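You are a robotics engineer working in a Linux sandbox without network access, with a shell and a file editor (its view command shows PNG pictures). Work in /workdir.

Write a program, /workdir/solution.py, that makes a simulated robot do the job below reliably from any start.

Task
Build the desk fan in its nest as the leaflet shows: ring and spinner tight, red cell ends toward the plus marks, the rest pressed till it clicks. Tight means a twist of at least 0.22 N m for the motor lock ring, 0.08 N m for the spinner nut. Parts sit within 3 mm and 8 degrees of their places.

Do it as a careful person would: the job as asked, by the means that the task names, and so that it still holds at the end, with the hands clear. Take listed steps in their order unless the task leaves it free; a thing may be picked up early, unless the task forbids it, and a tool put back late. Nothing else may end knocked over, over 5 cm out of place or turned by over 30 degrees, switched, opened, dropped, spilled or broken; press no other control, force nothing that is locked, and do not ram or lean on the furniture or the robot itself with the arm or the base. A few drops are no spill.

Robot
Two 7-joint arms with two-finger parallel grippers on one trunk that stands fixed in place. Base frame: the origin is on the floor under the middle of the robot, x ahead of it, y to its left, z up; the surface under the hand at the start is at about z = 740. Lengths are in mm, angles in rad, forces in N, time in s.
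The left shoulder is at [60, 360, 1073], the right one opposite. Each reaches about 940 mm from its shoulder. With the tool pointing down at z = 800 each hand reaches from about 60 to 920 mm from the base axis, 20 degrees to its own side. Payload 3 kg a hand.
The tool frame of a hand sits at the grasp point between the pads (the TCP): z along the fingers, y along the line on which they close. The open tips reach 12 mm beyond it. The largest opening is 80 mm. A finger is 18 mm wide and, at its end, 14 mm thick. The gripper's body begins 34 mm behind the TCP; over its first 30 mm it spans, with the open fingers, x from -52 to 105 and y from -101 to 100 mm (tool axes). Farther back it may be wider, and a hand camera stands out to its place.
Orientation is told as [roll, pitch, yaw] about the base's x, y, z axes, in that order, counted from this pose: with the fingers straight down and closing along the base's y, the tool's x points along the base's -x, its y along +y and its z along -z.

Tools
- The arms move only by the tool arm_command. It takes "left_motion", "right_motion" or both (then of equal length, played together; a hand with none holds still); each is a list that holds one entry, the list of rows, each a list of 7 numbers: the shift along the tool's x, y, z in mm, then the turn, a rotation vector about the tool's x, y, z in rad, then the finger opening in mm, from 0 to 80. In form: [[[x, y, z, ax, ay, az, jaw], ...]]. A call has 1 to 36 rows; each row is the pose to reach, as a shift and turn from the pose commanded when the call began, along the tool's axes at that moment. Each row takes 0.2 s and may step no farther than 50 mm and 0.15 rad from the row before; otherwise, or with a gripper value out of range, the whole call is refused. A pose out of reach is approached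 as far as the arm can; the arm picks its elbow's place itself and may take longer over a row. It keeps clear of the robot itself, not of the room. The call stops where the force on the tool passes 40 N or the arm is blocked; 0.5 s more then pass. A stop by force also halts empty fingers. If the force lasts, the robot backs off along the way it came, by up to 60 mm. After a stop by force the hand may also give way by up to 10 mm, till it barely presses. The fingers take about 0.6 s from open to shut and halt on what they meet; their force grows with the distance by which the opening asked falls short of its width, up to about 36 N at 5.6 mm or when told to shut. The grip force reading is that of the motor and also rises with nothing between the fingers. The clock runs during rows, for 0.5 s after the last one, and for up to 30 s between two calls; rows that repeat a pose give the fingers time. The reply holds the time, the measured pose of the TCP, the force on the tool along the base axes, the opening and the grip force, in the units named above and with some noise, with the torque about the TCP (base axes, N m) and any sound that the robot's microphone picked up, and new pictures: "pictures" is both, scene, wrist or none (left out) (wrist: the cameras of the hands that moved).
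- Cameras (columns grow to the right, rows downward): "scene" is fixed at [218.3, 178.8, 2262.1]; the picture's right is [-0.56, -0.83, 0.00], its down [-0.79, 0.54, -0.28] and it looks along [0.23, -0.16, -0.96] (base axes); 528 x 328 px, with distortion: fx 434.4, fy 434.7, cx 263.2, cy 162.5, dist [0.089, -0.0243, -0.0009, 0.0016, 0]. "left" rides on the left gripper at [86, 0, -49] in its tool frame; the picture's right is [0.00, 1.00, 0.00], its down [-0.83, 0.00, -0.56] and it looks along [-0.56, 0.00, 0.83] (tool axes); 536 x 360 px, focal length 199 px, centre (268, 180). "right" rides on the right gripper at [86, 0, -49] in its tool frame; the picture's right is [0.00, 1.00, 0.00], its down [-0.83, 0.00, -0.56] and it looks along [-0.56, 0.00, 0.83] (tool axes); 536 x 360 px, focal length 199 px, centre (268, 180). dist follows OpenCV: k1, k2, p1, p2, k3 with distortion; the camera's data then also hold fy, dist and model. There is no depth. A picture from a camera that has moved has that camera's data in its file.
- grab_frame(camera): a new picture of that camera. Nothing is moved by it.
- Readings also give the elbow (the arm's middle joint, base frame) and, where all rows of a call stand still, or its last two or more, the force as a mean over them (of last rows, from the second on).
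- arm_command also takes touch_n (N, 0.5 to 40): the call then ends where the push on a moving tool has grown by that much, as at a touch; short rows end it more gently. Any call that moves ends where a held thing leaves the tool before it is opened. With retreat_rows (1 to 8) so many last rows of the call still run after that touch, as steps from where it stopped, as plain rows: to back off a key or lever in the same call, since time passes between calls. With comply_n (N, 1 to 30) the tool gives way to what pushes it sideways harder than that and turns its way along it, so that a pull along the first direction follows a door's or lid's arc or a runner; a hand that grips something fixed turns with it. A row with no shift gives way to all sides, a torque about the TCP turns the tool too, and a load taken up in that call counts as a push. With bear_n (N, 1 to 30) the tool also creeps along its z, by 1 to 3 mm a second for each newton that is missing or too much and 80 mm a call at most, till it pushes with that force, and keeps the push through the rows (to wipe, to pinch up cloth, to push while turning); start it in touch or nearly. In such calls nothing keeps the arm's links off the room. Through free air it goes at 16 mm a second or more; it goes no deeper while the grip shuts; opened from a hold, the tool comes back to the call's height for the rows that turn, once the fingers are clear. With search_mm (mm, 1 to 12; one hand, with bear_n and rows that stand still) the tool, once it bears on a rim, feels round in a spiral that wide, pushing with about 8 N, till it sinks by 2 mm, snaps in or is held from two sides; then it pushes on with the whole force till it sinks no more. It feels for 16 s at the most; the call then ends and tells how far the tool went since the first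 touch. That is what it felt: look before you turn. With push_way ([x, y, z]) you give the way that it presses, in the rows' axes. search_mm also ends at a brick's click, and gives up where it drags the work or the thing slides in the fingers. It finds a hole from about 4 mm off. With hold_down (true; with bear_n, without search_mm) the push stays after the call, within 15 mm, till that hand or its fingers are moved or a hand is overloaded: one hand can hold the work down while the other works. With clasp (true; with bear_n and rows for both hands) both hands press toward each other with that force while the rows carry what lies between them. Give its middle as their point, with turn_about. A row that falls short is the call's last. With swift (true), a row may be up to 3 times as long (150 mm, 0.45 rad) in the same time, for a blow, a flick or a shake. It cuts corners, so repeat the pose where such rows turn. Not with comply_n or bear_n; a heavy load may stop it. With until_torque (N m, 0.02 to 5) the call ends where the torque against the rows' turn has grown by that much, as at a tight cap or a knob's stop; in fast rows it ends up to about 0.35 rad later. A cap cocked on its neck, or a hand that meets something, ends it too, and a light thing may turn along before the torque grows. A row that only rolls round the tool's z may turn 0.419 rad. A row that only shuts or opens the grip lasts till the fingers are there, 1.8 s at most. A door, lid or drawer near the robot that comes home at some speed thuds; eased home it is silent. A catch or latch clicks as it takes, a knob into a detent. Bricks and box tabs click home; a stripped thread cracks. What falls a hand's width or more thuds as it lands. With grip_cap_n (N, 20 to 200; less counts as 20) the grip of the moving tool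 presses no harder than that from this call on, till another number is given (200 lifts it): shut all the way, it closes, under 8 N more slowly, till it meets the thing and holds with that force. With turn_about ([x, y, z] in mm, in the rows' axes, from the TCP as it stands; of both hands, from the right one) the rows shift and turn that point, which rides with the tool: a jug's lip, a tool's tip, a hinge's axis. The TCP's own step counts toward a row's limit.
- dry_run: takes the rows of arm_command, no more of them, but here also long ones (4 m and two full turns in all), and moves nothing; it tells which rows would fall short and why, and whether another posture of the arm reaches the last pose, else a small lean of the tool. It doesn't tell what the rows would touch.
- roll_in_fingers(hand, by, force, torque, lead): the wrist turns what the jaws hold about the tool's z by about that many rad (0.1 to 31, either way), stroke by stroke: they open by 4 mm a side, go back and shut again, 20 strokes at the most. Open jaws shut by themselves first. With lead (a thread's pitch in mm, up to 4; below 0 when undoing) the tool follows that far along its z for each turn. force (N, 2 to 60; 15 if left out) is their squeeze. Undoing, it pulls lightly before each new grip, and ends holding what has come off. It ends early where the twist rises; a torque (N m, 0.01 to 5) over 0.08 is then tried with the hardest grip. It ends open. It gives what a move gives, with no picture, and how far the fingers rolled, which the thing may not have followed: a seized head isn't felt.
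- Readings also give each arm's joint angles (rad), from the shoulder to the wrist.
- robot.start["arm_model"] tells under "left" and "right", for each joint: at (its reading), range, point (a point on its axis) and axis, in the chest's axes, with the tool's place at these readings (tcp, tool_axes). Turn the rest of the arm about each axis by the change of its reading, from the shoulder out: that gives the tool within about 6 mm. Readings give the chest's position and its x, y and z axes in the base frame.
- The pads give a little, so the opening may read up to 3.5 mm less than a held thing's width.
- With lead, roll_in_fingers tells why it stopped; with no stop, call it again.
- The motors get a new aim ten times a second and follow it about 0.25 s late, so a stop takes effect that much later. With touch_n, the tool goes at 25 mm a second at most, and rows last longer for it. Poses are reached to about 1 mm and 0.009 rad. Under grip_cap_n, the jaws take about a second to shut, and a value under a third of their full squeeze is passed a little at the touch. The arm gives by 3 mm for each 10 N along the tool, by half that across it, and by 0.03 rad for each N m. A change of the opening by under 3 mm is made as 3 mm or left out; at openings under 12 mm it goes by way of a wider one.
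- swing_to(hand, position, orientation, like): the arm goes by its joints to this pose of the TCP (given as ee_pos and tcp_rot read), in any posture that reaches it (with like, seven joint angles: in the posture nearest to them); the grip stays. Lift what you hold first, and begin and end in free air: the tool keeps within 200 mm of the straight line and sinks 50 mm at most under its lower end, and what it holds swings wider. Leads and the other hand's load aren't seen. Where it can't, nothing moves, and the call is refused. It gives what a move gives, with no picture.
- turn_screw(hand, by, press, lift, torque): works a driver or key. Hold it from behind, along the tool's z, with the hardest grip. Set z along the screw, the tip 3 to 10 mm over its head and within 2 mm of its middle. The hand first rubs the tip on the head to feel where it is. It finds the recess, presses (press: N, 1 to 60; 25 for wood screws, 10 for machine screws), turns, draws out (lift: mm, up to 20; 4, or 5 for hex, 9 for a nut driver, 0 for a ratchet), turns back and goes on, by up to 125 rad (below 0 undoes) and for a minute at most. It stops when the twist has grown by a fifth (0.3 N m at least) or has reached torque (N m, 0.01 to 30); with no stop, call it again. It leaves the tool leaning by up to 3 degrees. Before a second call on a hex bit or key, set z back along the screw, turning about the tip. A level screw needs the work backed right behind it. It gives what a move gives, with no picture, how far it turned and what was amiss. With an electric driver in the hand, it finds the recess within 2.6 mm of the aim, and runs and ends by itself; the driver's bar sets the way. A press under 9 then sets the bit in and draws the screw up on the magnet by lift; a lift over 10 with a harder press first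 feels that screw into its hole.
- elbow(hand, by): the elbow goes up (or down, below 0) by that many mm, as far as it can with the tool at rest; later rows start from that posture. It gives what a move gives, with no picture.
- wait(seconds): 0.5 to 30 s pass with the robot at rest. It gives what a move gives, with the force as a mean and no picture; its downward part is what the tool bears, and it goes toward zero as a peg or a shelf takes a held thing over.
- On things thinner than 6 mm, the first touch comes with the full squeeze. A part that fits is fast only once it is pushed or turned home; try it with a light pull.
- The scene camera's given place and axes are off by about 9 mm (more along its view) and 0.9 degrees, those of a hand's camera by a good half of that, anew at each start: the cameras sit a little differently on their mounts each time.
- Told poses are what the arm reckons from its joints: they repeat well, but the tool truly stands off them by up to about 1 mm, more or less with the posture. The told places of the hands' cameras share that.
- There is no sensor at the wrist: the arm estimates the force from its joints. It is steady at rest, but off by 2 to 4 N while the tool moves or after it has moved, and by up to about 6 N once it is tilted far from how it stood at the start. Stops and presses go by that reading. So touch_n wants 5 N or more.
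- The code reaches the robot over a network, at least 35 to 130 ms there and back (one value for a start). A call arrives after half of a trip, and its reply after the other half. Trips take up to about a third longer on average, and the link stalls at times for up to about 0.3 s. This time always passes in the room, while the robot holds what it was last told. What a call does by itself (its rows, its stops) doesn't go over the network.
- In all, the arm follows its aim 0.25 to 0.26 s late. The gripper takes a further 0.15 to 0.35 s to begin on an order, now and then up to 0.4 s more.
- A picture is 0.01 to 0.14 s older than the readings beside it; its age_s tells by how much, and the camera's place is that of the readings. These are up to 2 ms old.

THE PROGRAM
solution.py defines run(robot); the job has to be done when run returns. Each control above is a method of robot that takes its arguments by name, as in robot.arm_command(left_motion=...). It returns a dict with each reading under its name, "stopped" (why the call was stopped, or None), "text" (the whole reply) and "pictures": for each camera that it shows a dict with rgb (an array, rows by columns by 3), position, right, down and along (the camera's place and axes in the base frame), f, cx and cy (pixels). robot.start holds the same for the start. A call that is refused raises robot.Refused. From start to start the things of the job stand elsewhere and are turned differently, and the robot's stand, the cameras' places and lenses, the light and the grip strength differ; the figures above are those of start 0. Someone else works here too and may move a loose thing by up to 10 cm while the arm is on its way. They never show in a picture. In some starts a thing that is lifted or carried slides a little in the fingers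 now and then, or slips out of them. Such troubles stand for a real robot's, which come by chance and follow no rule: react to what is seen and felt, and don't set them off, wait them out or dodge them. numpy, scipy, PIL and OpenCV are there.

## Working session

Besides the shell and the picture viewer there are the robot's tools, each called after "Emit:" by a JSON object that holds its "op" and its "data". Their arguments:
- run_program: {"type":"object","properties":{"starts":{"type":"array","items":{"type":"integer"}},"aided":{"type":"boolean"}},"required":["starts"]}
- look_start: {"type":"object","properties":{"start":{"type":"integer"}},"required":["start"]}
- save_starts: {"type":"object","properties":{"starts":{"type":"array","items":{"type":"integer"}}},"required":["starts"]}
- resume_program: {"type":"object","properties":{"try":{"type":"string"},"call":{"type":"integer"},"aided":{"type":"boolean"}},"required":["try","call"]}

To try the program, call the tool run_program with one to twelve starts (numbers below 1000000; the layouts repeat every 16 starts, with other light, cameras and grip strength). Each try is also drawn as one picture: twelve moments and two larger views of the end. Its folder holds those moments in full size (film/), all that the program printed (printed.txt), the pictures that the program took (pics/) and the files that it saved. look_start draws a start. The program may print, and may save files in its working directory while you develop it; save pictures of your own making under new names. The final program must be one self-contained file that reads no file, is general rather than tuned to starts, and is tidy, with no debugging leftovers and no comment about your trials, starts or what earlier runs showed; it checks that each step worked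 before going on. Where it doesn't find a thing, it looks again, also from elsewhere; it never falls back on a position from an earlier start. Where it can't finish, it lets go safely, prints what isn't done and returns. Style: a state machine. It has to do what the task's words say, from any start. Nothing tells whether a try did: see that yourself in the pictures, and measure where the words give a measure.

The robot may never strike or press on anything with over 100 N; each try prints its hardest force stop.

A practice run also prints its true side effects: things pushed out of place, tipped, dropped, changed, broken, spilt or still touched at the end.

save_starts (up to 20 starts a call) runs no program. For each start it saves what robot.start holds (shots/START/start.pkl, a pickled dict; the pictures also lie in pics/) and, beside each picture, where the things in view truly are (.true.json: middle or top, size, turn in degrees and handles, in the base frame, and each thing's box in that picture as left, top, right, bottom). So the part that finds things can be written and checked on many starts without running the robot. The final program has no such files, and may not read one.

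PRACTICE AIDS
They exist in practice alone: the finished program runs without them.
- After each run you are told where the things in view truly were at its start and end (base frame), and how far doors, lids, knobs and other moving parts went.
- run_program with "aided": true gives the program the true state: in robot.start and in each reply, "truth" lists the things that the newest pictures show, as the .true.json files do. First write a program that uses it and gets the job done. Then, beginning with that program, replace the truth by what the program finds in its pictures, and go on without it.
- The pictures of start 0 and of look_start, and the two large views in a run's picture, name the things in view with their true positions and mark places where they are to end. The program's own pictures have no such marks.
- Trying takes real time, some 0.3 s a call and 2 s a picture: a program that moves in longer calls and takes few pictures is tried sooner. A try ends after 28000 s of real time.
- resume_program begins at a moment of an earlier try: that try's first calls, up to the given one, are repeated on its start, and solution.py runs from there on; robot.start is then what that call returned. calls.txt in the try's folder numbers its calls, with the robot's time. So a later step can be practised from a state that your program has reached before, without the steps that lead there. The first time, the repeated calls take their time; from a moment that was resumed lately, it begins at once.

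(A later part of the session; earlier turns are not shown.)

Emit:
{"op": "run_program", "data": {"starts": [0,1,3,5,8,11], "aided": true}}

```text
start 0: the program ran to its end; ended at 1021 s after 418 calls; force stops 0; side effects: none; picture: runs/012_start0/film.png
truly, at the start (base frame, mm): fan motor middle [481.0, -200.0, 769.0], turned -37.0 degrees; fan propeller middle [781.0, -308.0, 750.0], turned -28.0 degrees; front guard middle [743.0, 258.0, 763.0], turned -1.0 degrees; speed board middle [515.0, -441.0, 756.0], turned -13.0 degrees; motor lock ring middle [473.0, 69.0, 750.0], turned 131.0 degrees; spinner nut middle [549.0, -358.0, 747.0], turned 152.0 degrees; centre cap middle [477.0, 180.0, 745.0], turned -65.0 degrees; retaining cap middle [511.0, -25.0, 746.0], turned -92.0 degrees; retaining cap middle [586.0, 197.0, 746.0], turned 98.0 degrees; retaining cap middle [637.0, -156.0, 746.0], turned -41.0 degrees; retaining cap middle [569.0, 269.0, 746.0], turned -85.0 degrees; battery cell middle [685.0, -174.0, 749.0], turned -89.0 degrees; battery cell middle [452.0, -63.0, 749.0], turned -47.0 degrees; foot cover middle [628.0, 484.0, 750.0], turned -102.0 degrees; speed knob middle [625.0, 307.0, 748.0], turned -134.0 degrees; desk fan body middle [648.0, 30.0, 773.0], turned -90.0 degrees
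truly, at the end (base frame, mm): fan propeller middle [688.0, 30.0, 788.0], turned 1.0 degrees; front guard middle [685.0, 29.0, 809.0], turned 0.0 degrees; motor lock ring middle [685.0, 29.0, 766.0], turned 80.0 degrees; spinner nut middle [685.0, 29.0, 806.0], turned 177.0 degrees; centre cap middle [685.0, 29.0, 832.0], turned -65.0 degrees; retaining cap middle [623.0, 91.0, 797.0], turned -139.0 degrees; retaining cap middle [746.0, 91.0, 797.0], turned 99.0 degrees; retaining cap middle [746.0, -32.0, 797.0], turned -38.0 degrees; retaining cap middle [623.0, -32.0, 797.0], turned -115.0 degrees; foot cover middle [561.0, 29.0, 766.0], turned -90.0 degrees; speed knob middle [561.0, 30.0, 784.0], turned -164.0 degrees; desk fan cell holder middle [615.0, -315.0, 745.0], turned -90.0 degrees
battery cell: the part slipped out of the fingers
  RAISED battery cell [561.0, -30.0, 759.0] 1 [-124.  -59.   10.]
The fan is built.
clock 1021.1 calls 418

start 1: the program ran to its end; ended at 1001 s after 422 calls; force stops 0; side effects: none; picture: runs/012_start1/film.png
truly, at the start (base frame, mm): fan motor middle [772.0, 66.0, 769.0], turned -24.0 degrees; fan propeller middle [690.0, -89.0, 750.0], turned -167.0 degrees; front guard middle [715.0, 393.0, 763.0], turned 18.0 degrees; speed board middle [465.0, -181.0, 756.0], turned -74.0 degrees; motor lock ring middle [811.0, -125.0, 750.0], turned -109.0 degrees; spinner nut middle [518.0, -119.0, 747.0], turned -62.0 degrees; centre cap middle [543.0, 615.0, 745.0], turned -66.0 degrees; retaining cap middle [568.0, 463.0, 746.0], turned 109.0 degrees; retaining cap middle [421.0, 207.0, 746.0], turned -1.0 degrees; retaining cap middle [495.0, 424.0, 746.0], turned -135.0 degrees; retaining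 cap middle [421.0, 13.0, 746.0], turned 161.0 degrees; battery cell middle [652.0, -275.0, 749.0], turned -104.0 degrees; battery cell middle [525.0, -26.0, 749.0], turned -19.0 degrees; foot cover middle [477.0, 527.0, 750.0], turned -174.0 degrees; speed knob middle [409.0, 373.0, 748.0], turned 116.0 degrees; desk fan body middle [598.0, 130.0, 773.0], turned -90.0 degrees
truly, at the end (base frame, mm): fan propeller middle [634.0, 128.0, 788.0], turned -152.0 degrees; front guard middle [636.0, 130.0, 809.0], turned 0.0 degrees; motor lock ring middle [636.0, 130.0, 766.0], turned -100.0 degrees; spinner nut middle [636.0, 130.0, 806.0], turned -44.0 degrees; centre cap middle [636.0, 130.0, 832.0], turned -111.0 degrees; retaining cap middle [574.0, 68.0, 797.0], turned 65.0 degrees; retaining cap middle [697.0, 192.0, 797.0], turned 14.0 degrees; retaining cap middle [574.0, 192.0, 797.0], turned -166.0 degrees; retaining cap middle [697.0, 69.0, 797.0], turned 146.0 degrees; foot cover middle [512.0, 130.0, 766.0], turned 90.0 degrees; speed knob middle [512.0, 129.0, 784.0], turned 87.0 degrees
The fan is built.
clock 1001.2 calls 422

start 3: the program ran to its end; ended at 1140 s after 479 calls; force stops 0; side effects: none; picture: runs/012_start3/film.png
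truly, at the start (base frame, mm): fan motor middle [584.0, -191.0, 769.0], turned 47.0 degrees; fan propeller middle [853.0, -239.0, 750.0], turned -10.0 degrees; front guard middle [781.0, 219.0, 763.0], turned 85.0 degrees; speed board middle [892.0, -356.0, 756.0], turned 59.0 degrees; motor lock ring middle [505.0, -222.0, 750.0], turned 90.0 degrees; spinner nut middle [734.0, -416.0, 747.0], turned -26.0 degrees; centre cap middle [589.0, 182.0, 745.0], turned 112.0 degrees; retaining cap middle [651.0, 209.0, 746.0], turned -37.0 degrees; retaining cap middle [855.0, 99.0, 746.0], turned 172.0 degrees; retaining cap middle [513.0, 172.0, 746.0], turned -36.0 degrees; retaining cap middle [509.0, 25.0, 746.0], turned -150.0 degrees; battery cell middle [522.0, -132.0, 749.0], turned 61.0 degrees; battery cell middle [604.0, -290.0, 749.0], turned -92.0 degrees; foot cover middle [757.0, 446.0, 750.0], turned -73.0 degrees; speed knob middle [544.0, 235.0, 748.0], turned 44.0 degrees; desk fan cell holder middle [665.0, -365.0, 745.0], turned -90.0 degrees
truly, at the end (base frame, mm): fan propeller middle [738.0, -18.0, 788.0], turned 35.0 degrees; front guard middle [735.0, -20.0, 809.0], turned 90.0 degrees; motor lock ring middle [735.0, -20.0, 766.0], turned 88.0 degrees; spinner nut middle [735.0, -20.0, 806.0], turned 6.0 degrees; centre cap middle [735.0, -20.0, 833.0], turned 98.0 degrees; retaining cap middle [674.0, 41.0, 797.0], turned -55.0 degrees; retaining cap middle [797.0, 41.0, 797.0], turned 158.0 degrees; retaining cap middle [674.0, -82.0, 797.0], turned -65.0 degrees; retaining cap middle [797.0, -82.0, 797.0], turned -166.0 degrees; foot cover middle [611.0, -20.0, 766.0], turned -90.0 degrees; speed knob middle [612.0, -21.0, 784.0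], turned 30.0 degrees; desk fan cell holder middle [665.0, -365.0, 745.0], turned -90.0 degrees
speed board: the fingers shut to 13 mm, not on the part
The fan is built.
clock 1139.6 calls 479

start 5: the program ran to its end; ended at 456 s after 167 calls; force stops 0; side effects: none; picture: runs/012_start5/film.png
truly, at the start (base frame, mm): fan motor middle [515.0, 29.0, 769.0], turned -4.0 degrees; fan propeller middle [801.0, -154.0, 750.0], turned 125.0 degrees; front guard middle [836.0, 306.0, 763.0], turned -85.0 degrees; speed board middle [820.0, -291.0, 756.0], turned 60.0 degrees; motor lock ring middle [673.0, -139.0, 750.0], turned -178.0 degrees; spinner nut middle [544.0, -278.0, 747.0], turned 86.0 degrees; centre cap middle [683.0, 542.0, 745.0], turned 8.0 degrees; retaining cap middle [639.0, 229.0, 746.0], turned -26.0 degrees; retaining cap middle [604.0, 390.0, 746.0], turned 151.0 degrees; retaining cap middle [542.0, 370.0, 746.0], turned 46.0 degrees; retaining cap middle [507.0, 235.0, 746.0], turned 8.0 degrees; battery cell middle [545.0, -201.0, 749.0], turned -72.0 degrees; battery cell middle [745.0, -396.0, 749.0], turned 112.0 degrees; foot cover middle [687.0, 446.0, 750.0], turned 3.0 degrees; speed knob middle [681.0, 327.0, 748.0], turned -133.0 degrees; desk fan cell holder middle [665.0, -265.0, 745.0], turned -90.0 degrees
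truly, at the end (base frame, mm): fan motor middle [735.0, 79.0, 778.0], turned 91.0 degrees; fan propeller middle [801.0, -154.0, 750.0], turned 125.0 degrees; front guard middle [836.0, 306.0, 763.0], turned -85.0 degrees; motor lock ring middle [735.0, 79.0, 766.0], turned -179.0 degrees; spinner nut middle [544.0, -278.0, 747.0], turned 86.0 degrees; centre cap middle [683.0, 542.0, 745.0], turned 8.0 degrees; retaining cap middle [639.0, 229.0, 746.0], turned -26.0 degrees; retaining cap middle [604.0, 390.0, 746.0], turned 151.0 degrees; retaining cap middle [542.0, 370.0, 746.0], turned 46.0 degrees; retaining cap middle [507.0, 235.0, 746.0], turned 8.0 degrees; battery cell middle [545.0, -201.0, 749.0], turned -72.0 degrees; battery cell middle [745.0, -396.0, 749.0], turned 112.0 degrees; foot cover middle [687.0, 446.0, 750.0], turned 3.0 degrees
fan propeller: no hand can take it
fan propeller: no hand can take it
fan propeller: no hand can take it
fan propeller: no hand can take it
fan propeller: no hand can take it
fan propeller: no hand can take it
fan propeller: no hand can take it
Not done: fan propeller, spinner nut, front guard, retaining cap, retaining cap, retaining cap, retaining cap, centre cap, battery cell, battery cell, speed board, foot cover, speed knob
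clock 456.2 calls 167

start 8: the program ran to its end; ended at 950 s after 391 calls; force stops 0; side effects: none; picture: runs/012_start8/film.png
truly, at the start (base frame, mm): fan motor middle [429.0, -135.0, 769.0], turned 79.0 degrees; fan propeller middle [741.0, -112.0, 750.0], turned -29.0 degrees; front guard middle [709.0, 360.0, 763.0], turned -92.0 degrees; speed board middle [559.0, -40.0, 756.0], turned -59.0 degrees; motor lock ring middle [434.0, 69.0, 750.0], turned 60.0 degrees; spinner nut middle [448.0, -208.0, 747.0], turned -68.0 degrees; centre cap middle [421.0, 355.0, 745.0], turned 147.0 degrees; retaining cap middle [487.0, 474.0, 746.0], turned -13.0 degrees; retaining cap middle [554.0, 280.0, 746.0], turned 178.0 degrees; retaining cap middle [518.0, 427.0, 746.0], turned -177.0 degrees; retaining cap middle [406.0, 444.0, 746.0], turned -60.0 degrees; battery cell middle [603.0, -353.0, 749.0], turned -37.0 degrees; battery cell middle [754.0, -313.0, 749.0], turned -62.0 degrees; foot cover middle [651.0, 497.0, 750.0], turned -2.0 degrees; speed knob middle [481.0, 263.0, 748.0], turned 29.0 degrees; desk fan body middle [598.0, 130.0, 773.0], turned -90.0 degrees
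truly, at the end (base frame, mm): fan propeller middle [639.0, 129.0, 788.0], turned -14.0 degrees; front guard middle [636.0, 130.0, 809.0], turned -90.0 degrees; motor lock ring middle [635.0, 130.0, 766.0], turned -30.0 degrees; spinner nut middle [636.0, 130.0, 806.0], turned -51.0 degrees; centre cap middle [636.0, 130.0, 832.0], turned 132.0 degrees; retaining cap middle [574.0, 191.0, 797.0], turned -42.0 degrees; retaining cap middle [697.0, 191.0, 797.0], turned 147.0 degrees; retaining cap middle [697.0, 68.0, 797.0], turned 153.0 degrees; retaining cap middle [574.0, 68.0, 797.0], turned -105.0 degrees; foot cover middle [511.0, 130.0, 766.0], turned -90.0 degrees; speed knob middle [512.0, 130.0, 784.0], turned 89.0 degrees
The fan is built.
clock 949.9 calls 391

start 11: the program ran to its end; ended at 736 s after 239 calls; force stops 0; side effects: none; picture: runs/012_start11/film.png
truly, at the start (base frame, mm): fan motor middle [693.0, -275.0, 769.0], turned -31.0 degrees; fan propeller middle [862.0, -260.0, 750.0], turned 117.0 degrees; front guard middle [663.0, 295.0, 763.0], turned -84.0 degrees; speed board middle [705.0, -140.0, 756.0], turned -93.0 degrees; motor lock ring middle [541.0, -203.0, 750.0], turned 149.0 degrees; spinner nut middle [463.0, -85.0, 747.0], turned 142.0 degrees; centre cap middle [683.0, 488.0, 745.0], turned -108.0 degrees; retaining cap middle [445.0, -31.0, 746.0], turned 16.0 degrees; retaining cap middle [517.0, 193.0, 746.0], turned -125.0 degrees; retaining cap middle [467.0, 225.0, 746.0], turned 17.0 degrees; retaining cap middle [817.0, 80.0, 746.0], turned -135.0 degrees; battery cell middle [619.0, -206.0, 749.0], turned 105.0 degrees; battery cell middle [509.0, -301.0, 749.0], turned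 56.0 degrees; foot cover middle [531.0, 366.0, 750.0], turned -90.0 degrees; speed knob middle [450.0, 86.0, 748.0], turned -135.0 degrees; desk fan cell holder middle [615.0, -315.0, 745.0], turned -90.0 degrees
truly, at the end (base frame, mm): fan propeller middle [684.0, 32.0, 788.0], turned 93.0 degrees; front guard middle [685.0, 29.0, 809.0], turned -90.0 degrees; speed board middle [705.0, -140.0, 756.0], turned -93.0 degrees; motor lock ring middle [685.0, 29.0, 766.0], turned 36.0 degrees; centre cap middle [683.0, 488.0, 745.0], turned -108.0 degrees; retaining cap middle [445.0, -31.0, 746.0], turned 16.0 degrees; retaining cap middle [517.0, 193.0, 746.0], turned -125.0 degrees; retaining cap middle [467.0, 225.0, 746.0], turned 17.0 degrees; retaining cap middle [817.0, 80.0, 746.0], turned -135.0 degrees; battery cell middle [619.0, -206.0, 749.0], turned 105.0 degrees; battery cell middle [509.0, -301.0, 749.0], turned 56.0 degrees; foot cover middle [531.0, 366.0, 750.0], turned -90.0 degrees; speed knob middle [450.0, 86.0, 748.0], turned -135.0 degrees; desk fan cell holder middle [615.0, -315.0, 745.0], turned -90.0 degrees
retaining cap: no hand can take it
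retaining cap: no hand can take it
retaining cap: no hand can take it
retaining cap: no hand can take it
retaining cap: no hand can take it
retaining cap: no hand can take it
retaining cap: no hand can take it
Not done: retaining cap, retaining cap, retaining cap, retaining cap, centre cap, battery cell, battery cell, speed board, foot cover, speed knob
clock 735.8 calls 239
```

```bash
cd /workdir && for s in 0 1 3 8 11; do echo == $s; grep '^#' runs/012_start$s/trace.txt; done | cut -c1-170
```

```text
== 0
# plan right final [ 481. -200.  769.] 28 44 yaw 0.93 pitch 0.00 -> [685.  30. 749.] yaw -0.00 cost 0.4 cpu 0.0
#   check fan motor d=[1. 0. 0.] tilt=0 yaw=-90.0 t=137.8
# plan left final [473.  69. 758.] 52.5 68.5 yaw -0.79 pitch 0.00 -> [685.  30. 756.] yaw -1.31 cost 3.8 cpu 0.1
#   check motor lock ring d=[0. 0. 0.] tilt=0 yaw=80.0 t=279.0
# plan right final [ 778. -307.  768.] 32 48 yaw 0.79 pitch 0.00 -> [685.  30. 778.] yaw 1.31 cost 0.0 cpu 0.0
#   check fan propeller d=[ 0.5 -0.4  0.5] tilt=0 yaw=2.0 t=320.7
# plan right final [ 549. -358.  756.] 26 42 yaw 0.79 pitch 0.00 -> [685.  30. 799.] yaw 1.31 cost 0.0 cpu 0.0
#   check spinner nut d=[0. 0. 0.] tilt=0 yaw=178.0 t=534.6
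# plan left final [743. 258. 784.] 42 58 yaw -1.33 pitch 0.00 -> [685.  30. 786.] yaw -1.31 cost 0.1 cpu 0.0
#   check front guard d=[ 0. -1.  0.] tilt=0 yaw=0.0 t=575.7
# plan left final [586. 197. 755.] 16 32 yaw -2.36 pitch 0.00 -> [746.  92. 790.] yaw -2.36 cost 0.5 cpu 0.4
#   check retaining cap d=[ 0.5 -0.5 -0.5] tilt=0 yaw=99.0 t=606.5
# plan right final [ 637. -156.  755.] 16 32 yaw 2.36 pitch 0.00 -> [748. -32. 790.] yaw 2.36 cost 0.5 cpu 0.3
#   check retaining cap d=[-0.5 -0.5 -0.5] tilt=0 yaw=-38.0 t=649.9
# plan left final [507. -25. 755.] 16 32 yaw -0.00 pitch 0.00 -> [624.  92. 790.] yaw -0.79 cost 2.3 cpu 0.6
#   check retaining cap d=[ 0.5 -0.5 -0.5] tilt=0 yaw=-139.0 t=685.8
# plan left final [569. 269. 755.] 16 32 yaw -1.83 pitch 0.00 -> [624. -32. 790.] yaw -2.36 cost 1.0 cpu 0.3
#   check retaining cap d=[ 0.5 -0.5 -0.5] tilt=0 yaw=-115.0 t=717.0
# plan left final [477. 180. 754.] 30 46 yaw -1.31 pitch 0.00 -> [685.  30. 827.] yaw -1.31 cost 0.0 cpu 0.1
#   check centre cap d=[ 0.  -1.  -0.3] tilt=0 yaw=-65.0 t=746.5
# plan left final [452. -63. 758.] 18 34 yaw -0.82 pitch 0.00 -> [562. -29. 751.] yaw -1.57 cost 1.0 cpu 0.0
#   check battery cell d=[ 0. -1. -1.] tilt=1 yaw=-90.0 t=792.2
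# plan right final [ 685. -174.  758.] 18 34 yaw 1.59 pitch 0.00 -> [562.  88. 751.] yaw 1.57 cost 0.9 cpu 0.0
# plan right final [ 685. -172.  758.] 18 34 yaw 1.59 pitch 0.00 -> [562.  88. 751.] yaw 1.57 cost 0.9 cpu 0.0
#   check battery cell d=[ 0.  0. -1.] tilt=0 yaw=-90.0 t=893.9
# plan right final [ 515. -441.  765.] 6 22 yaw 1.34 pitch 0.00 -> [561.  29. 755.] yaw -0.00 cost 0.7 cpu 0.0
#   check speed board d=[0. 1. 0.] tilt=0 yaw=-90.0 t=935.2
# plan left final [614. 417. 765.] 48 64 yaw -1.78 pitch 0.00 -> [561.  30. 756.] yaw -1.57 cost 3.1 cpu 0.0
#   check foot cover d=[ 0. -1.  0.] tilt=0 yaw=-90.0 t=983.0
# plan left final [625. 307. 756.] 24 40 yaw -0.00 pitch 0.00 -> [561.  30. 777.] yaw -0.52 cost 0.4 cpu 0.1
#   check speed knob d=[0. 0. 0.] tilt=0 yaw=-164.0 t=1016.5
== 1
# plan right RELAY [772.  66. 795.] 6 22 yaw -3.04 pitch 0.45 -> [ 770. -260.  740.] yaw 1.68 cost 6.3 cpu 0.5
# plan right final [ 770. -260.  769.] 28 44 yaw -0.42 pitch 0.00 -> [635. 130. 749.] yaw -0.00 cost 0.3 cpu 0.0
#   check fan motor d=[1. 1. 0.] tilt=0 yaw=-90.0 t=164.5
# plan right final [ 811. -125.  758.] 52.5 68.5 yaw 1.05 pitch 0.00 -> [635. 130. 756.] yaw 1.57 cost 7.0 cpu 0.9
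#   check motor lock ring d=[0. 0. 0.] tilt=0 yaw=-99.0 t=300.2
# plan right final [693. -88. 768.] 32 48 yaw 1.31 pitch 0.00 -> [635. 130. 778.] yaw 1.57 cost 0.0 cpu 0.1
#   check fan propeller d=[0.9 0.9 0.5] tilt=0 yaw=-152.0 t=335.2
# plan right final [ 518. -119.  756.] 26 42 yaw 1.31 pitch 0.00 -> [635. 130. 799.] yaw 1.57 cost 0.1 cpu 0.1
#   check spinner nut d=[0. 0. 0.] tilt=0 yaw=-44.0 t=546.1
# plan left final [715. 393. 784.] 42 58 yaw -0.73 pitch 0.00 -> [635. 130. 786.] yaw -1.05 cost 0.0 cpu 0.0
#   check front guard d=[ 0. -1.  0.] tilt=0 yaw=0.0 t=585.9
# plan left final [421. 207. 755.] 16 32 yaw -2.62 pitch 0.00 -> [696. 192. 790.] yaw -2.36 cost 0.5 cpu 0.4
#   check retaining cap d=[ 0.5  0.5 -0.5] tilt=0 yaw=14.0 t=617.8
# plan right final [421.  13. 755.] 16 32 yaw 2.62 pitch 0.00 -> [698.  68. 790.] yaw 2.36 cost 0.7 cpu 0.4
#   check retaining cap d=[-0.5  0.5 -0.5] tilt=0 yaw=147.0 t=664.2
# plan left final [495. 424. 755.] 16 32 yaw -0.26 pitch 0.00 -> [574. 192. 790.] yaw -0.79 cost 0.3 cpu 0.3
#   check retaining cap d=[-0.5 -0.5 -0.5] tilt=0 yaw=-166.0 t=698.0
# plan left final [568. 463. 755.] 16 32 yaw -1.57 pitch 0.00 -> [574.  68. 790.] yaw -2.36 cost 1.0 cpu 0.3
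#   check retaining cap d=[ 0.5  0.5 -0.5] tilt=0 yaw=65.0 t=728.7
# plan left final [543. 615. 754.] 30 46 yaw -0.26 pitch 0.00 -> [635. 130. 827.] yaw -1.05 cost 0.0 cpu 0.0
#   check centre cap d=[ 0.  -1.  -0.3] tilt=0 yaw=-111.0 t=761.1
# plan right RELAY [525. -26. 757.] 65 80.0 yaw 1.24 pitch 0.00 -> [ 670. -120.  740.] yaw 0.19 cost 2.7 cpu 0.5
# plan right final [ 670. -120.  758.] 18 34 yaw 1.76 pitch 0.00 -> [512.  71. 751.] yaw 1.57 cost 0.9 cpu 0.0
#   check battery cell d=[ 0.  0. -1.] tilt=0 yaw=-90.0 t=835.1
# plan right final [ 652. -275.  758.] 18 34 yaw 1.33 pitch 0.00 -> [512. 189. 751.] yaw 1.57 cost 0.9 cpu 0.0
#   check battery cell d=[ 1.  0. -1.] tilt=0 yaw=-90.0 t=877.0
# plan left final [ 465. -181.  765.] 6 22 yaw 0.28 pitch 0.00 -> [512. 130. 755.] yaw -0.00 cost 0.5 cpu 0.1
#   check speed board d=[0. 0. 0.] tilt=0 yaw=-90.0 t=925.5
# plan left final [545. 534. 765.] 48 64 yaw 0.10 pitch 0.00 -> [512. 130. 756.] yaw -1.57 cost 3.3 cpu 0.0
#   check foot cover d=[0. 0. 0.] tilt=0 yaw=90.0 t=967.5
# plan left final [409. 373. 756.] 24 40 yaw 0.26 pitch 0.00 -> [512. 130. 777.] yaw -0.26 cost 1.8 cpu 0.1
#   check speed knob d=[ 0. -1.  0.] tilt=0 yaw=87.0 t=996.9
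== 3
# plan right final [ 584. -191.  769.] 28 44 yaw -0.75 pitch 0.00 -> [735. -20. 749.] yaw 0.00 cost 0.3 cpu 0.0
#   check fan motor d=[1. 0. 0.] tilt=0 yaw=90.0 t=138.5
# plan right final [ 505. -222.  758.] 52.5 68.5 yaw 1.05 pitch 0.00 -> [735. -20. 756.] yaw 1.31 cost 3.7 cpu 0.1
#   check motor lock ring d=[0. 0. 0.] tilt=0 yaw=89.0 t=271.0
# plan right RELAY [ 850. -239.  769.] 32 48 yaw -0.00 pitch -0.24 -> [ 770. -600.  740.] yaw -0.00 cost 2.9 cpu 3.3
# plan right final [ 770. -600.  768.] 32 48 yaw 0.52 pitch 0.00 -> [735. -20. 778.] yaw 1.31 cost 0.0 cpu 0.0
#   check fan propeller d=[-0.7  0.7  0.5] tilt=0 yaw=35.0 t=339.7
# plan right final [ 734. -416.  756.] 26 42 yaw 0.79 pitch 0.00 -> [735. -20. 799.] yaw 1.31 cost 0.1 cpu 0.0
#   check spinner nut d=[-1.  0.  0.] tilt=0 yaw=7.0 t=547.3
# plan left final [781. 219. 784.] 42 58 yaw -1.40 pitch 0.00 -> [735. -20. 786.] yaw -1.31 cost 1.0 cpu 0.0
#   check front guard d=[-1. -1.  0.] tilt=0 yaw=90.0 t=588.8
# plan left RELAY [855.  99. 758.] 16 32 yaw -2.88 pitch 0.45 -> [790. 200. 740.] yaw -2.88 cost 10.9 cpu 2.2
# plan left final [790. 200. 757.] 16 32 yaw -2.36 pitch 0.26 -> [796.  42. 790.] yaw -2.62 cost 3.7 cpu 0.4
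#   check retaining cap d=[ 0.5 -0.5 -0.5] tilt=0 yaw=158.0 t=647.5
# plan right final [509.  25. 757.] 16 32 yaw 2.62 pitch 0.26 -> [796. -82. 790.] yaw 2.36 cost 2.7 cpu 0.7
#   check retaining cap d=[ 0.5  0.5 -0.5] tilt=0 yaw=-166.0 t=697.4
# plan left final [651. 209. 755.] 16 32 yaw -0.52 pitch 0.00 -> [674.  42. 790.] yaw -0.79 cost 0.3 cpu 0.3
#   check retaining cap d=[ 0.5 -0.5 -0.5] tilt=0 yaw=-55.0 t=734.6
# plan right final [513. 172. 755.] 16 32 yaw 1.31 pitch 0.00 -> [674. -82. 790.] yaw 0.79 cost 0.3 cpu 0.2
#   check retaining cap d=[ 0.5  0.5 -0.5] tilt=0 yaw=-65.0 t=772.3
# plan right final [589. 182. 754.] 30 46 yaw 1.57 pitch 0.00 -> [735. -20. 827.] yaw 1.31 cost 0.0 cpu 0.1
#   check centre cap d=[-1.   0.   1.7] tilt=0 yaw=98.0 t=802.5
# plan right RELAY [ 522. -132.  758.] 18 34 yaw 1.06 pitch 0.00 -> [ 770. -260.  740.] yaw -1.03 cost 2.0 cpu 0.4
# plan right final [ 604. -290.  758.] 18 34 yaw 1.54 pitch 0.00 -> [612. -79. 751.] yaw 1.57 cost 0.9 cpu 0.0
#   check battery cell d=[ 0.  0. -1.] tilt=0 yaw=-90.0 t=874.7
# plan right final [ 770. -260.  758.] 18 34 yaw 2.11 pitch 0.00 -> [612.  39. 751.] yaw 1.57 cost 1.0 cpu 0.0
#   check battery cell d=[ 0.  0. -1.] tilt=0 yaw=-90.0 t=918.8
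# plan right RELAY [ 892. -356.  768.] 6 22 yaw 2.86 pitch 0.45 -> [ 810. -320.  740.] yaw 2.86 cost 4.8 cpu 0.6
# plan right final [ 810. -320.  765.] 6 22 yaw -0.54 pitch 0.00 -> [611. -20. 755.] yaw 0.00 cost 0.4 cpu 0.0
# plan right final [ 811. -318.  765.] 6 22 yaw -0.54 pitch 0.00 -> [611. -20. 755.] yaw 0.00 cost 0.4 cpu 0.0
#   check speed board d=[0. 1. 0.] tilt=0 yaw=90.0 t=1037.2
# plan left final [777. 381. 765.] 48 64 yaw -1.27 pitch 0.00 -> [611. -20. 756.] yaw -1.57 cost 3.1 cpu 0.0
#   check foot cover d=[0. 0. 0.] tilt=0 yaw=-90.0 t=1092.6
# plan left final [544. 235. 756.] 24 40 yaw -0.00 pitch 0.00 -> [611. -20. 777.] yaw -0.26 cost 0.4 cpu 0.1
#   check speed knob d=[ 1. -1.  0.] tilt=0 yaw=30.0 t=1134.5
== 8
# plan left final [ 429. -135.  769.] 28 44 yaw -0.19 pitch 0.00 -> [635. 130. 749.] yaw -0.00 cost 0.3 cpu 0.0
#   check fan motor d=[1. 0. 0.] tilt=0 yaw=90.0 t=133.4
# plan right final [434.  69. 758.] 52.5 68.5 yaw 2.88 pitch 0.00 -> [635. 130. 756.] yaw 1.57 cost 3.9 cpu 0.1
#   check motor lock ring d=[0. 0. 0.] tilt=0 yaw=-30.0 t=273.7
# plan right final [ 738. -111.  768.] 32 48 yaw 1.31 pitch 0.00 -> [635. 130. 778.] yaw 1.57 cost 0.0 cpu 0.0
#   check fan propeller d=[-0.5  0.6  0.5] tilt=0 yaw=-14.0 t=309.4
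# plan right final [ 448. -208.  756.] 26 42 yaw 1.31 pitch 0.00 -> [635. 130. 799.] yaw 1.57 cost 0.1 cpu 0.1
#   check spinner nut d=[0. 0. 0.] tilt=0 yaw=-51.0 t=519.9
# plan left final [709. 360. 784.] 42 58 yaw -1.08 pitch 0.00 -> [635. 130. 786.] yaw -1.05 cost 0.1 cpu 0.0
#   check front guard d=[0. 0. 0.] tilt=0 yaw=-90.0 t=560.4
# plan left final [554. 280. 755.] 16 32 yaw -1.83 pitch 0.00 -> [696. 192. 790.] yaw -2.36 cost 0.6 cpu 0.3
#   check retaining cap d=[ 0.5 -0.5 -0.5] tilt=0 yaw=147.0 t=589.9
# plan left final [518. 427. 755.] 16 32 yaw -0.26 pitch 0.00 -> [696.  68. 790.] yaw -0.79 cost 0.8 cpu 0.3
#   check retaining cap d=[ 0.5 -0.5 -0.5] tilt=0 yaw=153.0 t=624.9
# plan left final [487. 474. 755.] 16 32 yaw -0.26 pitch 0.00 -> [574. 192. 790.] yaw -0.79 cost 0.3 cpu 0.3
#   check retaining cap d=[ 0.5 -0.5 -0.5] tilt=0 yaw=-41.0 t=655.8
# plan left final [406. 444. 755.] 16 32 yaw -1.57 pitch 0.00 -> [574.  68. 790.] yaw -2.36 cost 1.7 cpu 0.3
#   check retaining cap d=[-0.5 -0.5 -0.5] tilt=0 yaw=-105.0 t=686.7
# plan left final [421. 355. 754.] 30 46 yaw -0.79 pitch 0.00 -> [635. 130. 827.] yaw -1.05 cost 0.5 cpu 0.1
#   check centre cap d=[ 1.  -1.  -0.3] tilt=0 yaw=132.0 t=717.8
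# plan right final [ 603. -353.  758.] 18 34 yaw 2.50 pitch 0.00 -> [512.  71. 751.] yaw 1.57 cost 1.1 cpu 0.0
#   check battery cell d=[ 0.  0. -1.] tilt=0 yaw=-90.0 t=771.3
# plan right final [ 754. -313.  758.] 18 34 yaw 2.06 pitch 0.00 -> [512. 189. 751.] yaw 1.57 cost 1.0 cpu 0.0
#   check battery cell d=[ 0.  0. -1.] tilt=0 yaw=-90.0 t=816.8
# plan left final [559. -40. 765.] 6 22 yaw 0.54 pitch 0.00 -> [511. 130. 755.] yaw -0.00 cost 0.5 cpu 0.1
#   check speed board d=[1. 0. 0.] tilt=0 yaw=-90.0 t=864.6
# plan left final [719. 495. 765.] 48 64 yaw -0.03 pitch 0.00 -> [511. 130. 756.] yaw -1.57 cost 3.1 cpu 0.0
#   check foot cover d=[0. 0. 0.] tilt=0 yaw=-90.0 t=907.8
# plan left final [481. 263. 756.] 24 40 yaw -1.31 pitch 0.00 -> [511. 130. 777.] yaw -0.26 cost 0.6 cpu 0.1
#   check speed knob d=[1. 0. 0.] tilt=0 yaw=89.0 t=945.7
== 11
# plan right final [ 693. -275.  769.] 28 44 yaw 1.03 pitch 0.00 -> [685.  30. 749.] yaw -0.00 cost 0.5 cpu 0.0
#   check fan motor d=[ 1. -1.  0.] tilt=0 yaw=-90.0 t=132.4
# plan right final [ 541. -203.  758.] 52.5 68.5 yaw 1.05 pitch 0.00 -> [685.  30. 756.] yaw 1.31 cost 3.7 cpu 0.1
#   check motor lock ring d=[0. 0. 0.] tilt=0 yaw=36.0 t=268.6
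# plan right RELAY [ 864. -263.  769.] 32 48 yaw -0.00 pitch -0.24 -> [ 750. -460.  740.] yaw -0.00 cost 2.9 cpu 5.2
# plan right final [ 750. -460.  768.] 32 48 yaw 0.52 pitch 0.00 -> [685.  30. 778.] yaw 1.31 cost 0.0 cpu 0.1
#   check fan propeller d=[1.4 0.2 0.5] tilt=0 yaw=162.0 t=330.2
# plan right final [463. -85. 756.] 26 42 yaw 1.31 pitch 0.00 -> [685.  30. 799.] yaw 1.31 cost 0.0 cpu 0.1
#   check spinner nut d=[ 0. -1.  0.] tilt=0 yaw=144.0 t=534.5
# plan left final [663. 295. 784.] 42 58 yaw -1.20 pitch 0.00 -> [685.  29. 786.] yaw -1.31 cost 0.0 cpu 0.0
#   check front guard d=[0. 0. 0.] tilt=0 yaw=-90.0 t=574.5
```

View /workdir/runs/012_start1/film.png

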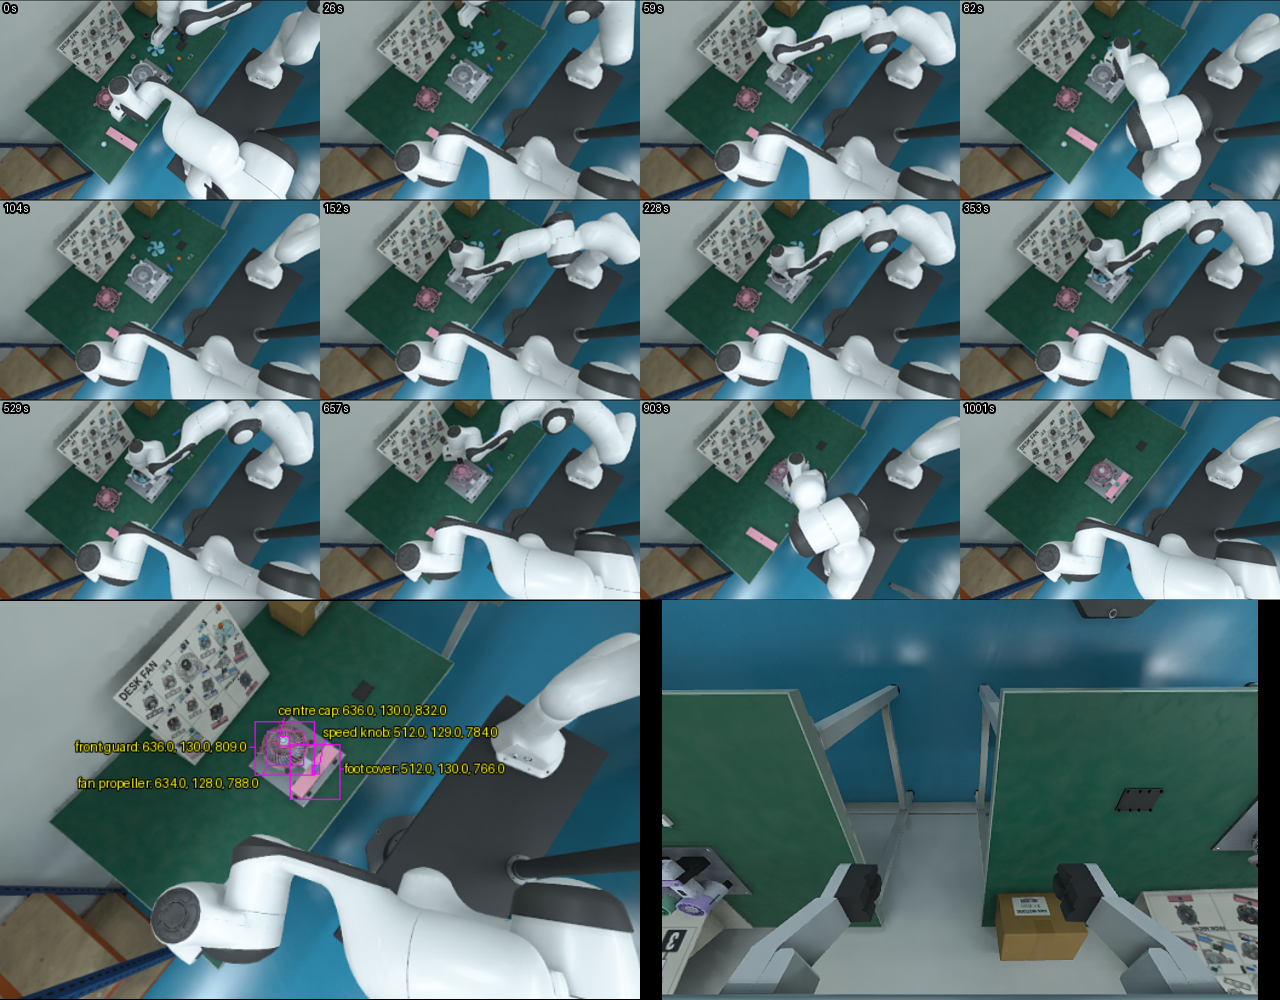

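```bash
cd /workdir && grep -E 'battery_cell|speed_board|foot_cover|speed_knob' runs/012_start0/trace.txt | grep -E 'insert|press|pick|carry|recover' | cut -c1-250 | sed -n 1,75p
```

```text
273 pick:battery_cell l t=758.8 n=1  p=[452.0, -62.7, 776.0] r=[0.0, 0.003, -0.824] F=[-1.7, -0.1, 1.7] Tz=-0.04 w=33.4 q3=0.646 
274 pick:battery_cell l t=760.4 n=5 {'touch_n': 12} p=[452.5, -63.5, 763.2] r=[-0.002, 0.003, -0.824] F=[-0.9, -0.2, 1.2] Tz=0.05 w=33.4 q3=0.621 
275 pick:battery_cell l t=761.6 n=2 {'touch_n': 12} p=[452.6, -62.8, 757.9] r=[0.0, -0.002, -0.817] F=[-0.3, -0.4, 0.8] Tz=-0.01 w=33.4 q3=0.607 
276 pick:battery_cell l t=763.2 n=3 {'pictures': 'wrist'} p=[452.5, -62.7, 757.9] r=[0.0, -0.002, -0.817] F=[-0.9, -0.5, 0.9] Tz=0.02 w=16.7 q3=0.607 
277 carry:battery_cell l t=765.0 n=6  p=[451.9, -62.7, 833.7] r=[0.0, -0.002, -0.817] F=[-0.6, 0.3, 1.1] Tz=-0.05 w=16.7 q3=0.737 H=64.7 
278 carry:battery_cell l t=767.4 n=9  p=[560.0, -29.0, 832.7] r=[0.147, -0.003, -1.567] F=[-0.4, 0.1, 1.2] Tz=-0.07 w=16.7 q3=0.731 H=63.9 
279 insert:battery_cell l t=769.0 n=5  p=[559.5, -29.6, 796.2] r=[0.14, 0.002, -1.574] F=[-2.5, 0.0, 1.1] Tz=-0.05 w=16.7 q3=0.672 H=27.4 
280 insert:battery_cell l t=770.2 n=3 {'pictures': 'wrist'} p=[559.9, -29.0, 789.0] r=[0.14, 0.002, -1.574] F=[-2.2, 0.3, 1.5] Tz=0.08 w=16.7 q3=0.661 H=20.2 
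281 insert:battery_cell l t=771.0 n=1  p=[559.5, -29.3, 784.5] r=[0.14, 0.002, -1.574] F=[-1.2, -0.4, 1.8] Tz=-0.02 w=16.7 q3=0.672 H=15.7 
282 insert:battery_cell l t=772.9 n=6 {'touch_n': 7} p=[559.5, -29.6, 776.0] r=[0.14, 0.002, -1.574] F=[-1.7, -0.4, 2.1] Tz=0.02 w=16.7 q3=0.66 H=7.2 
283 insert:battery_cell l t=774.7 n=6 {'bear_n': 6} p=[560.3, -29.2, 774.0] r=[0.14, 0.002, -1.574] F=[-1.7, 0.6, 5.0] Tz=-0.01 w=16.7 q3=0.654 H=5.2 
284 insert:battery_cell l t=776.3 n=3  p=[559.7, -29.2, 772.5] r=[0.138, -0.003, -1.569] F=[-1.9, -0.4, 1.4] Tz=0.07 w=24.9 q3=0.653 H=3.7 
285 insert:battery_cell l t=777.9 n=5  p=[559.8, -29.2, 802.8] r=[0.138, -0.003, -1.569] F=[-2.2, -0.3, 0.0] Tz=-0.01 w=24.9 q3=0.695 
286 press:battery_cell l t=778.9 n=2  p=[559.5, -28.1, 889.0] r=[0.139, -0.003, -1.569] F=[-0.2, -0.5, 0.2] Tz=-0.02 w=24.9 q3=0.824 
287 press:battery_cell l t=782.5 n=15  p=[560.6, -29.1, 889.6] r=[-0.005, -0.002, 0.0] F=[-1.1, -0.4, 1.6] Tz=0.04 w=0.0 q3=0.627 
288 press:battery_cell l t=783.5 n=2  p=[560.3, -29.1, 802.9] r=[-0.002, 0.002, -0.002] F=[-1.6, -0.9, 1.5] Tz=-0.04 w=0.0 q3=0.539 
289 press:battery_cell l t=784.5 n=2  p=[560.9, -29.1, 789.5] r=[-0.002, 0.002, -0.002] F=[-0.1, -0.8, 1.5] Tz=-0.07 w=0.0 q3=0.522 
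290 press:battery_cell l t=787.2 n=10 {'bear_n': 8} p=[561.8, -28.9, 784.3] r=[-0.004, -0.002, -0.002] F=[0.3, -0.6, 6.7] Tz=-0.05 w=0.0 q3=0.513 
291 press:battery_cell l t=789.4 n=8 {'bear_n': 22} p=[562.7, -29.1, 780.3] r=[-0.002, -0.005, -0.002] F=[-2.4, 3.2, 21.5] Tz=-0.01 w=0.0 q3=0.504 heard: snap
292 press:battery_cell l t=791.0 n=5  p=[560.8, -28.7, 799.5] r=[-0.002, 0.001, -0.002] F=[-0.9, -1.1, 0.5] Tz=-0.04 w=0.0 q3=0.525 
302 pick:battery_cell r t=810.8 n=1  p=[685.1, -173.9, 775.9] r=[-0.003, 0.0, 1.59] F=[-0.2, 1.9, -0.8] Tz=-0.15 w=33.6 q3=0.778 
303 pick:battery_cell r t=812.4 n=5 {'touch_n': 12} p=[685.1, -174.4, 762.9] r=[-0.002, 0.0, 1.59] F=[-0.6, 1.1, 0.7] Tz=-0.01 w=33.6 q3=0.775 
304 pick:battery_cell r t=813.2 n=1 {'touch_n': 12} p=[685.4, -174.6, 757.9] r=[-0.003, 0.0, 1.59] F=[0.0, 0.1, 1.3] Tz=0.08 w=33.6 q3=0.768 
305 pick:battery_cell r t=814.8 n=3 {'pictures': 'wrist'} p=[684.9, -174.1, 758.0] r=[0.0, 0.005, 1.59] F=[0.0, 0.7, 0.2] Tz=0.01 w=16.7 q3=0.766 
306 carry:battery_cell r t=816.3 n=7  p=[684.7, -173.7, 813.6] r=[0.002, 0.003, 1.59] F=[1.0, 0.9, -2.8] Tz=-0.25 w=0.0 q3=0.831 H=44.5 stopped in row 5 (right hand): the held thing left the tool; the commanded pose is now the measured one
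307 recover:battery_cell r t=817.9 n=3  p=[684.5, -173.7, 813.6] r=[0.0, 0.003, 1.59] F=[1.1, 0.2, -2.5] Tz=-0.25 w=30.0 q3=0.831 
308 recover:battery_cell r t=819.0 n=2  p=[684.4, -173.5, 889.9] r=[0.0, 0.003, 1.59] F=[-0.7, 1.7, -0.2] Tz=-0.12 w=30.0 q3=0.922 
309 recover:battery_cell r t=820.6 n=2 {'pictures': 'wrist'} p=[684.4, -173.1, 890.1] r=[0.0, 0.003, 1.59] F=[-0.7, 1.7, 0.1] Tz=-0.13 w=80.0 q3=0.922 
325 pick:battery_cell r t=859.0 n=1  p=[685.4, -171.6, 776.1] r=[-0.002, 0.0, 1.586] F=[-1.1, 0.3, -0.9] Tz=0.05 w=34.0 q3=1.098 
326 pick:battery_cell r t=860.6 n=5 {'touch_n': 12} p=[685.0, -171.8, 762.7] r=[-0.002, 0.0, 1.586] F=[-0.5, 0.5, -0.6] Tz=0.1 w=34.0 q3=1.077 
327 pick:battery_cell r t=861.4 n=1 {'touch_n': 12} p=[685.5, -172.0, 757.9] r=[-0.002, 0.0, 1.586] F=[-1.7, 1.6, -0.9] Tz=0.1 w=34.0 q3=1.068 
328 pick:battery_cell r t=863.0 n=3 {'pictures': 'wrist'} p=[685.5, -172.0, 757.6] r=[-0.002, 0.0, 1.586] F=[-1.8, 1.4, -0.7] Tz=0.1 w=16.7 q3=1.068 
329 carry:battery_cell r t=865.1 n=7  p=[685.9, -172.0, 849.0] r=[-0.002, 0.0, 1.586] F=[1.1, 0.3, -1.8] Tz=-0.23 w=16.7 q3=1.192 H=80.3 
330 carry:battery_cell r t=867.9 n=11  p=[559.2, 88.0, 849.3] r=[-0.132, -0.002, 1.573] F=[1.8, -0.1, -0.8] Tz=0.05 w=16.7 q3=1.178 H=80.8 
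331 insert:battery_cell r t=869.7 n=6  p=[559.5, 87.5, 796.0] r=[-0.14, 0.001, 1.573] F=[0.0, 2.4, 0.4] Tz=-0.03 w=16.7 q3=1.101 H=27.5 
332 insert:battery_cell r t=870.9 n=3 {'pictures': 'wrist'} p=[559.7, 87.3, 788.8] r=[-0.14, 0.001, 1.573] F=[0.9, 0.5, -1.4] Tz=0.0 w=16.7 q3=1.089 H=20.3 
333 insert:battery_cell r t=871.7 n=1  p=[560.1, 88.0, 784.0] r=[-0.14, 0.001, 1.573] F=[-0.2, 0.7, -1.3] Tz=-0.04 w=16.7 q3=1.08 H=15.5 
334 insert:battery_cell r t=873.5 n=6 {'touch_n': 7} p=[559.7, 88.7, 775.9] r=[-0.14, 0.001, 1.573] F=[-1.0, 0.7, -2.2] Tz=-0.1 w=16.7 q3=1.068 H=7.4 
335 insert:battery_cell r t=875.4 n=6 {'bear_n': 6} p=[559.6, 88.6, 771.3] r=[-0.142, 0.001, 1.573] F=[-3.1, 0.1, 4.7] Tz=-0.08 w=16.7 q3=1.059 H=2.8 
336 insert:battery_cell r t=877.4 n=3  p=[559.5, 88.6, 771.3] r=[-0.14, 0.001, 1.573] F=[-1.6, 1.8, 0.2] Tz=-0.06 w=24.9 q3=1.059 H=2.8 
337 insert:battery_cell r t=879.0 n=5  p=[559.7, 88.0, 799.2] r=[-0.14, 0.0, 1.573] F=[1.0, -0.3, -1.5] Tz=-0.2 w=24.9 q3=1.091 
338 press:battery_cell r t=880.6 n=5  p=[559.1, 88.1, 889.9] r=[-0.14, 0.0, 1.573] F=[-1.2, 1.9, -1.6] Tz=-0.22 w=24.9 q3=1.223 
339 press:battery_cell r t=884.2 n=15  p=[560.9, 87.6, 889.3] r=[0.001, -0.005, -0.005] F=[0.3, 0.8, -0.6] Tz=-0.07 w=0.0 q3=1.119 
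340 press:battery_cell r t=885.2 n=2  p=[560.6, 88.7, 803.4] r=[0.0, -0.003, -0.004] F=[-1.5, 0.9, -0.7] Tz=-0.05 w=0.0 q3=1.007 
341 press:battery_cell r t=886.2 n=2  p=[560.8, 88.0, 789.3] r=[0.0, -0.005, -0.004] F=[-1.7, 0.3, 1.7] Tz=0.11 w=0.0 q3=0.986 
342 press:battery_cell r t=888.9 n=10 {'bear_n': 8} p=[562.5, 87.8, 779.9] r=[0.002, -0.009, -0.005] F=[0.2, -0.7, 6.0] Tz=0.02 w=0.0 q3=0.969 heard: snap
343 press:battery_cell r t=891.1 n=8 {'bear_n': 22} p=[562.7, 88.0, 779.6] r=[0.0, -0.009, -0.005] F=[-4.4, -5.9, 21.8] Tz=0.08 w=0.0 q3=0.965 
344 press:battery_cell r t=892.7 n=5  p=[561.3, 87.7, 798.1] r=[0.0, -0.005, -0.004] F=[-1.2, 0.6, -2.2] Tz=-0.22 w=0.0 q3=0.984 
350 pick:speed_board r t=901.9 n=1  p=[515.8, -440.4, 789.2] r=[0.002, 0.003, 1.344] F=[-1.5, -0.2, 0.5] Tz=-0.06 w=22.4 q3=1.206 
351 pick:speed_board r t=903.7 n=6 {'touch_n': 12} p=[515.2, -441.5, 770.0] r=[0.002, 0.005, 1.344] F=[0.0, 2.1, -0.6] Tz=-0.1 w=22.4 q3=1.152 
352 pick:speed_board r t=904.7 n=2 {'touch_n': 12} p=[515.5, -440.8, 765.2] r=[-0.002, -0.003, 1.344] F=[0.9, 2.3, -0.6] Tz=-0.02 w=22.4 q3=1.138 
353 pick:speed_board r t=906.3 n=3 {'pictures': 'wrist'} p=[515.5, -440.9, 765.2] r=[-0.002, -0.003, 1.344] F=[1.1, 2.4, -0.6] Tz=-0.01 w=5.1 q3=1.138 
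354 carry:speed_board r t=908.1 n=6  p=[515.2, -441.1, 831.5] r=[-0.002, -0.003, 1.344] F=[-0.4, 0.7, -0.2] Tz=-0.26 w=5.1 q3=1.325 H=51.3 
355 carry:speed_board r t=911.9 n=16  p=[560.8, 29.1, 831.2] r=[-0.004, -0.005, 0.007] F=[-0.1, 0.7, -1.0] Tz=-0.08 w=5.1 q3=1.129 H=51.0 
356 insert:speed_board r t=913.5 n=5  p=[561.0, 28.8, 800.7] r=[-0.004, -0.005, -0.002] F=[0.0, -0.2, 0.1] Tz=0.0 w=5.1 q3=1.073 H=20.5 
357 insert:speed_board r t=914.8 n=3 {'pictures': 'wrist'} p=[560.9, 28.9, 793.8] r=[-0.004, -0.005, -0.002] F=[0.6, 1.0, -1.2] Tz=-0.04 w=5.1 q3=1.061 H=13.6 
358 insert:speed_board r t=915.6 n=1  p=[560.9, 28.9, 789.7] r=[-0.003, -0.007, -0.002] F=[-1.8, 1.1, -1.2] Tz=-0.06 w=5.1 q3=1.068 H=9.5 
359 insert:speed_board r t=917.4 n=6 {'touch_n': 7} p=[560.8, 28.9, 780.1] r=[-0.003, -0.007, -0.002] F=[-2.0, 0.8, -0.2] Tz=-0.03 w=5.1 q3=1.051 H=-0.1 
360 insert:speed_board r t=919.2 n=6 {'bear_n': 8} p=[561.2, 29.2, 779.7] r=[-0.002, -0.005, -0.002] F=[-3.7, -2.0, 9.0] Tz=-0.01 w=5.1 q3=1.047 H=-0.5 
361 insert:speed_board r t=921.4 n=8 {'bear_n': 12} p=[561.5, 29.0, 779.6] r=[-0.002, -0.005, -0.002] F=[-4.3, -2.9, 11.4] Tz=-0.04 w=5.1 q3=1.045 H=-0.6 
362 insert:speed_board r t=923.4 n=3  p=[561.4, 29.0, 779.6] r=[-0.003, -0.005, -0.002] F=[-2.1, 1.0, 0.5] Tz=-0.02 w=14.2 q3=1.045 H=-0.6 
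363 insert:speed_board r t=925.0 n=5  p=[561.4, 29.2, 804.3] r=[-0.003, -0.007, -0.002] F=[-0.4, -0.3, -1.5] Tz=-0.19 w=14.2 q3=1.075 
364 press:speed_board r t=926.5 n=1  p=[560.7, 29.0, 820.8] r=[0.002, 0.002, -0.001] F=[-2.5, 2.1, -2.2] Tz=-0.18 w=0.0 q3=1.1 
365 press:speed_board r t=927.5 n=2  p=[560.6, 29.4, 807.9] r=[0.002, 0.004, 0.007] F=[0.0, 1.3, 0.8] Tz=-0.04 w=0.0 q3=1.094 
366 press:speed_board r t=930.1 n=10 {'bear_n': 8} p=[560.9, 28.9, 798.6] r=[0.004, 0.0, 0.005] F=[-1.1, 0.1, 8.7] Tz=-0.03 w=0.0 q3=1.075 
367 press:speed_board r t=932.4 n=8 {'bear_n': 30} p=[562.6, 29.2, 798.4] r=[0.003, -0.005, 0.005] F=[-2.0, -5.4, 29.2] Tz=-0.01 w=0.0 q3=1.068 
368 press:speed_board r t=934.0 n=5  p=[560.6, 28.9, 814.5] r=[0.002, 0.001, 0.007] F=[-0.8, 0.7, -3.1] Tz=-0.23 w=0.0 q3=1.089 
375 pick:foot_cover l t=947.4 n=1  p=[613.8, 417.4, 778.0] r=[0.0, 0.003, -1.777] F=[-1.5, 0.5, 0.9] Tz=0.07 w=64.4 q3=0.044 
376 pick:foot_cover l t=948.4 n=2 {'touch_n': 12} p=[613.7, 417.4, 769.2] r=[0.0, 0.003, -1.777] F=[-1.4, 0.0, 0.7] Tz=-0.03 w=64.4 q3=0.042 
377 pick:foot_cover l t=949.2 n=1 {'touch_n': 12} p=[614.0, 417.4, 765.4] r=[0.0, 0.003, -1.777] F=[-0.9, -0.2, 1.2] Tz=-0.06 w=64.4 q3=0.042 
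378 pick:foot_cover l t=950.8 n=3 {'pictures': 'wrist'} p=[614.0, 417.4, 765.3] r=[-0.002, -0.003, -1.784] F=[-0.8, 0.5, 1.0] Tz=0.02 w=47.3 q3=0.051 
379 carry:foot_cover l t=953.0 n=8  p=[613.8, 417.3, 873.5] r=[-0.002, -0.003, -1.784] F=[-1.0, -0.7, 0.5] Tz=-0.12 w=47.3 q3=0.082 H=92.2 
380 carry:foot_cover l t=957.0 n=16  p=[560.5, -38.5, 874.1] r=[0.0, -0.011, -1.569] F=[-1.4, 1.1, 0.2] Tz=0.13 w=47.3 q3=0.211 H=92.3 
381 insert:foot_cover l t=959.0 n=7  p=[561.3, -37.9, 809.1] r=[0.004, -0.004, -1.569] F=[-0.8, -0.4, -0.1] Tz=-0.03 w=47.3 q3=0.183 H=27.7 
382 insert:foot_cover l t=960.2 n=3 {'pictures': 'wrist'} p=[561.0, -37.9, 800.8] r=[-0.005, 0.002, -1.569] F=[-1.1, -0.1, 0.9] Tz=0.13 w=47.3 q3=0.182 H=19.8 
```

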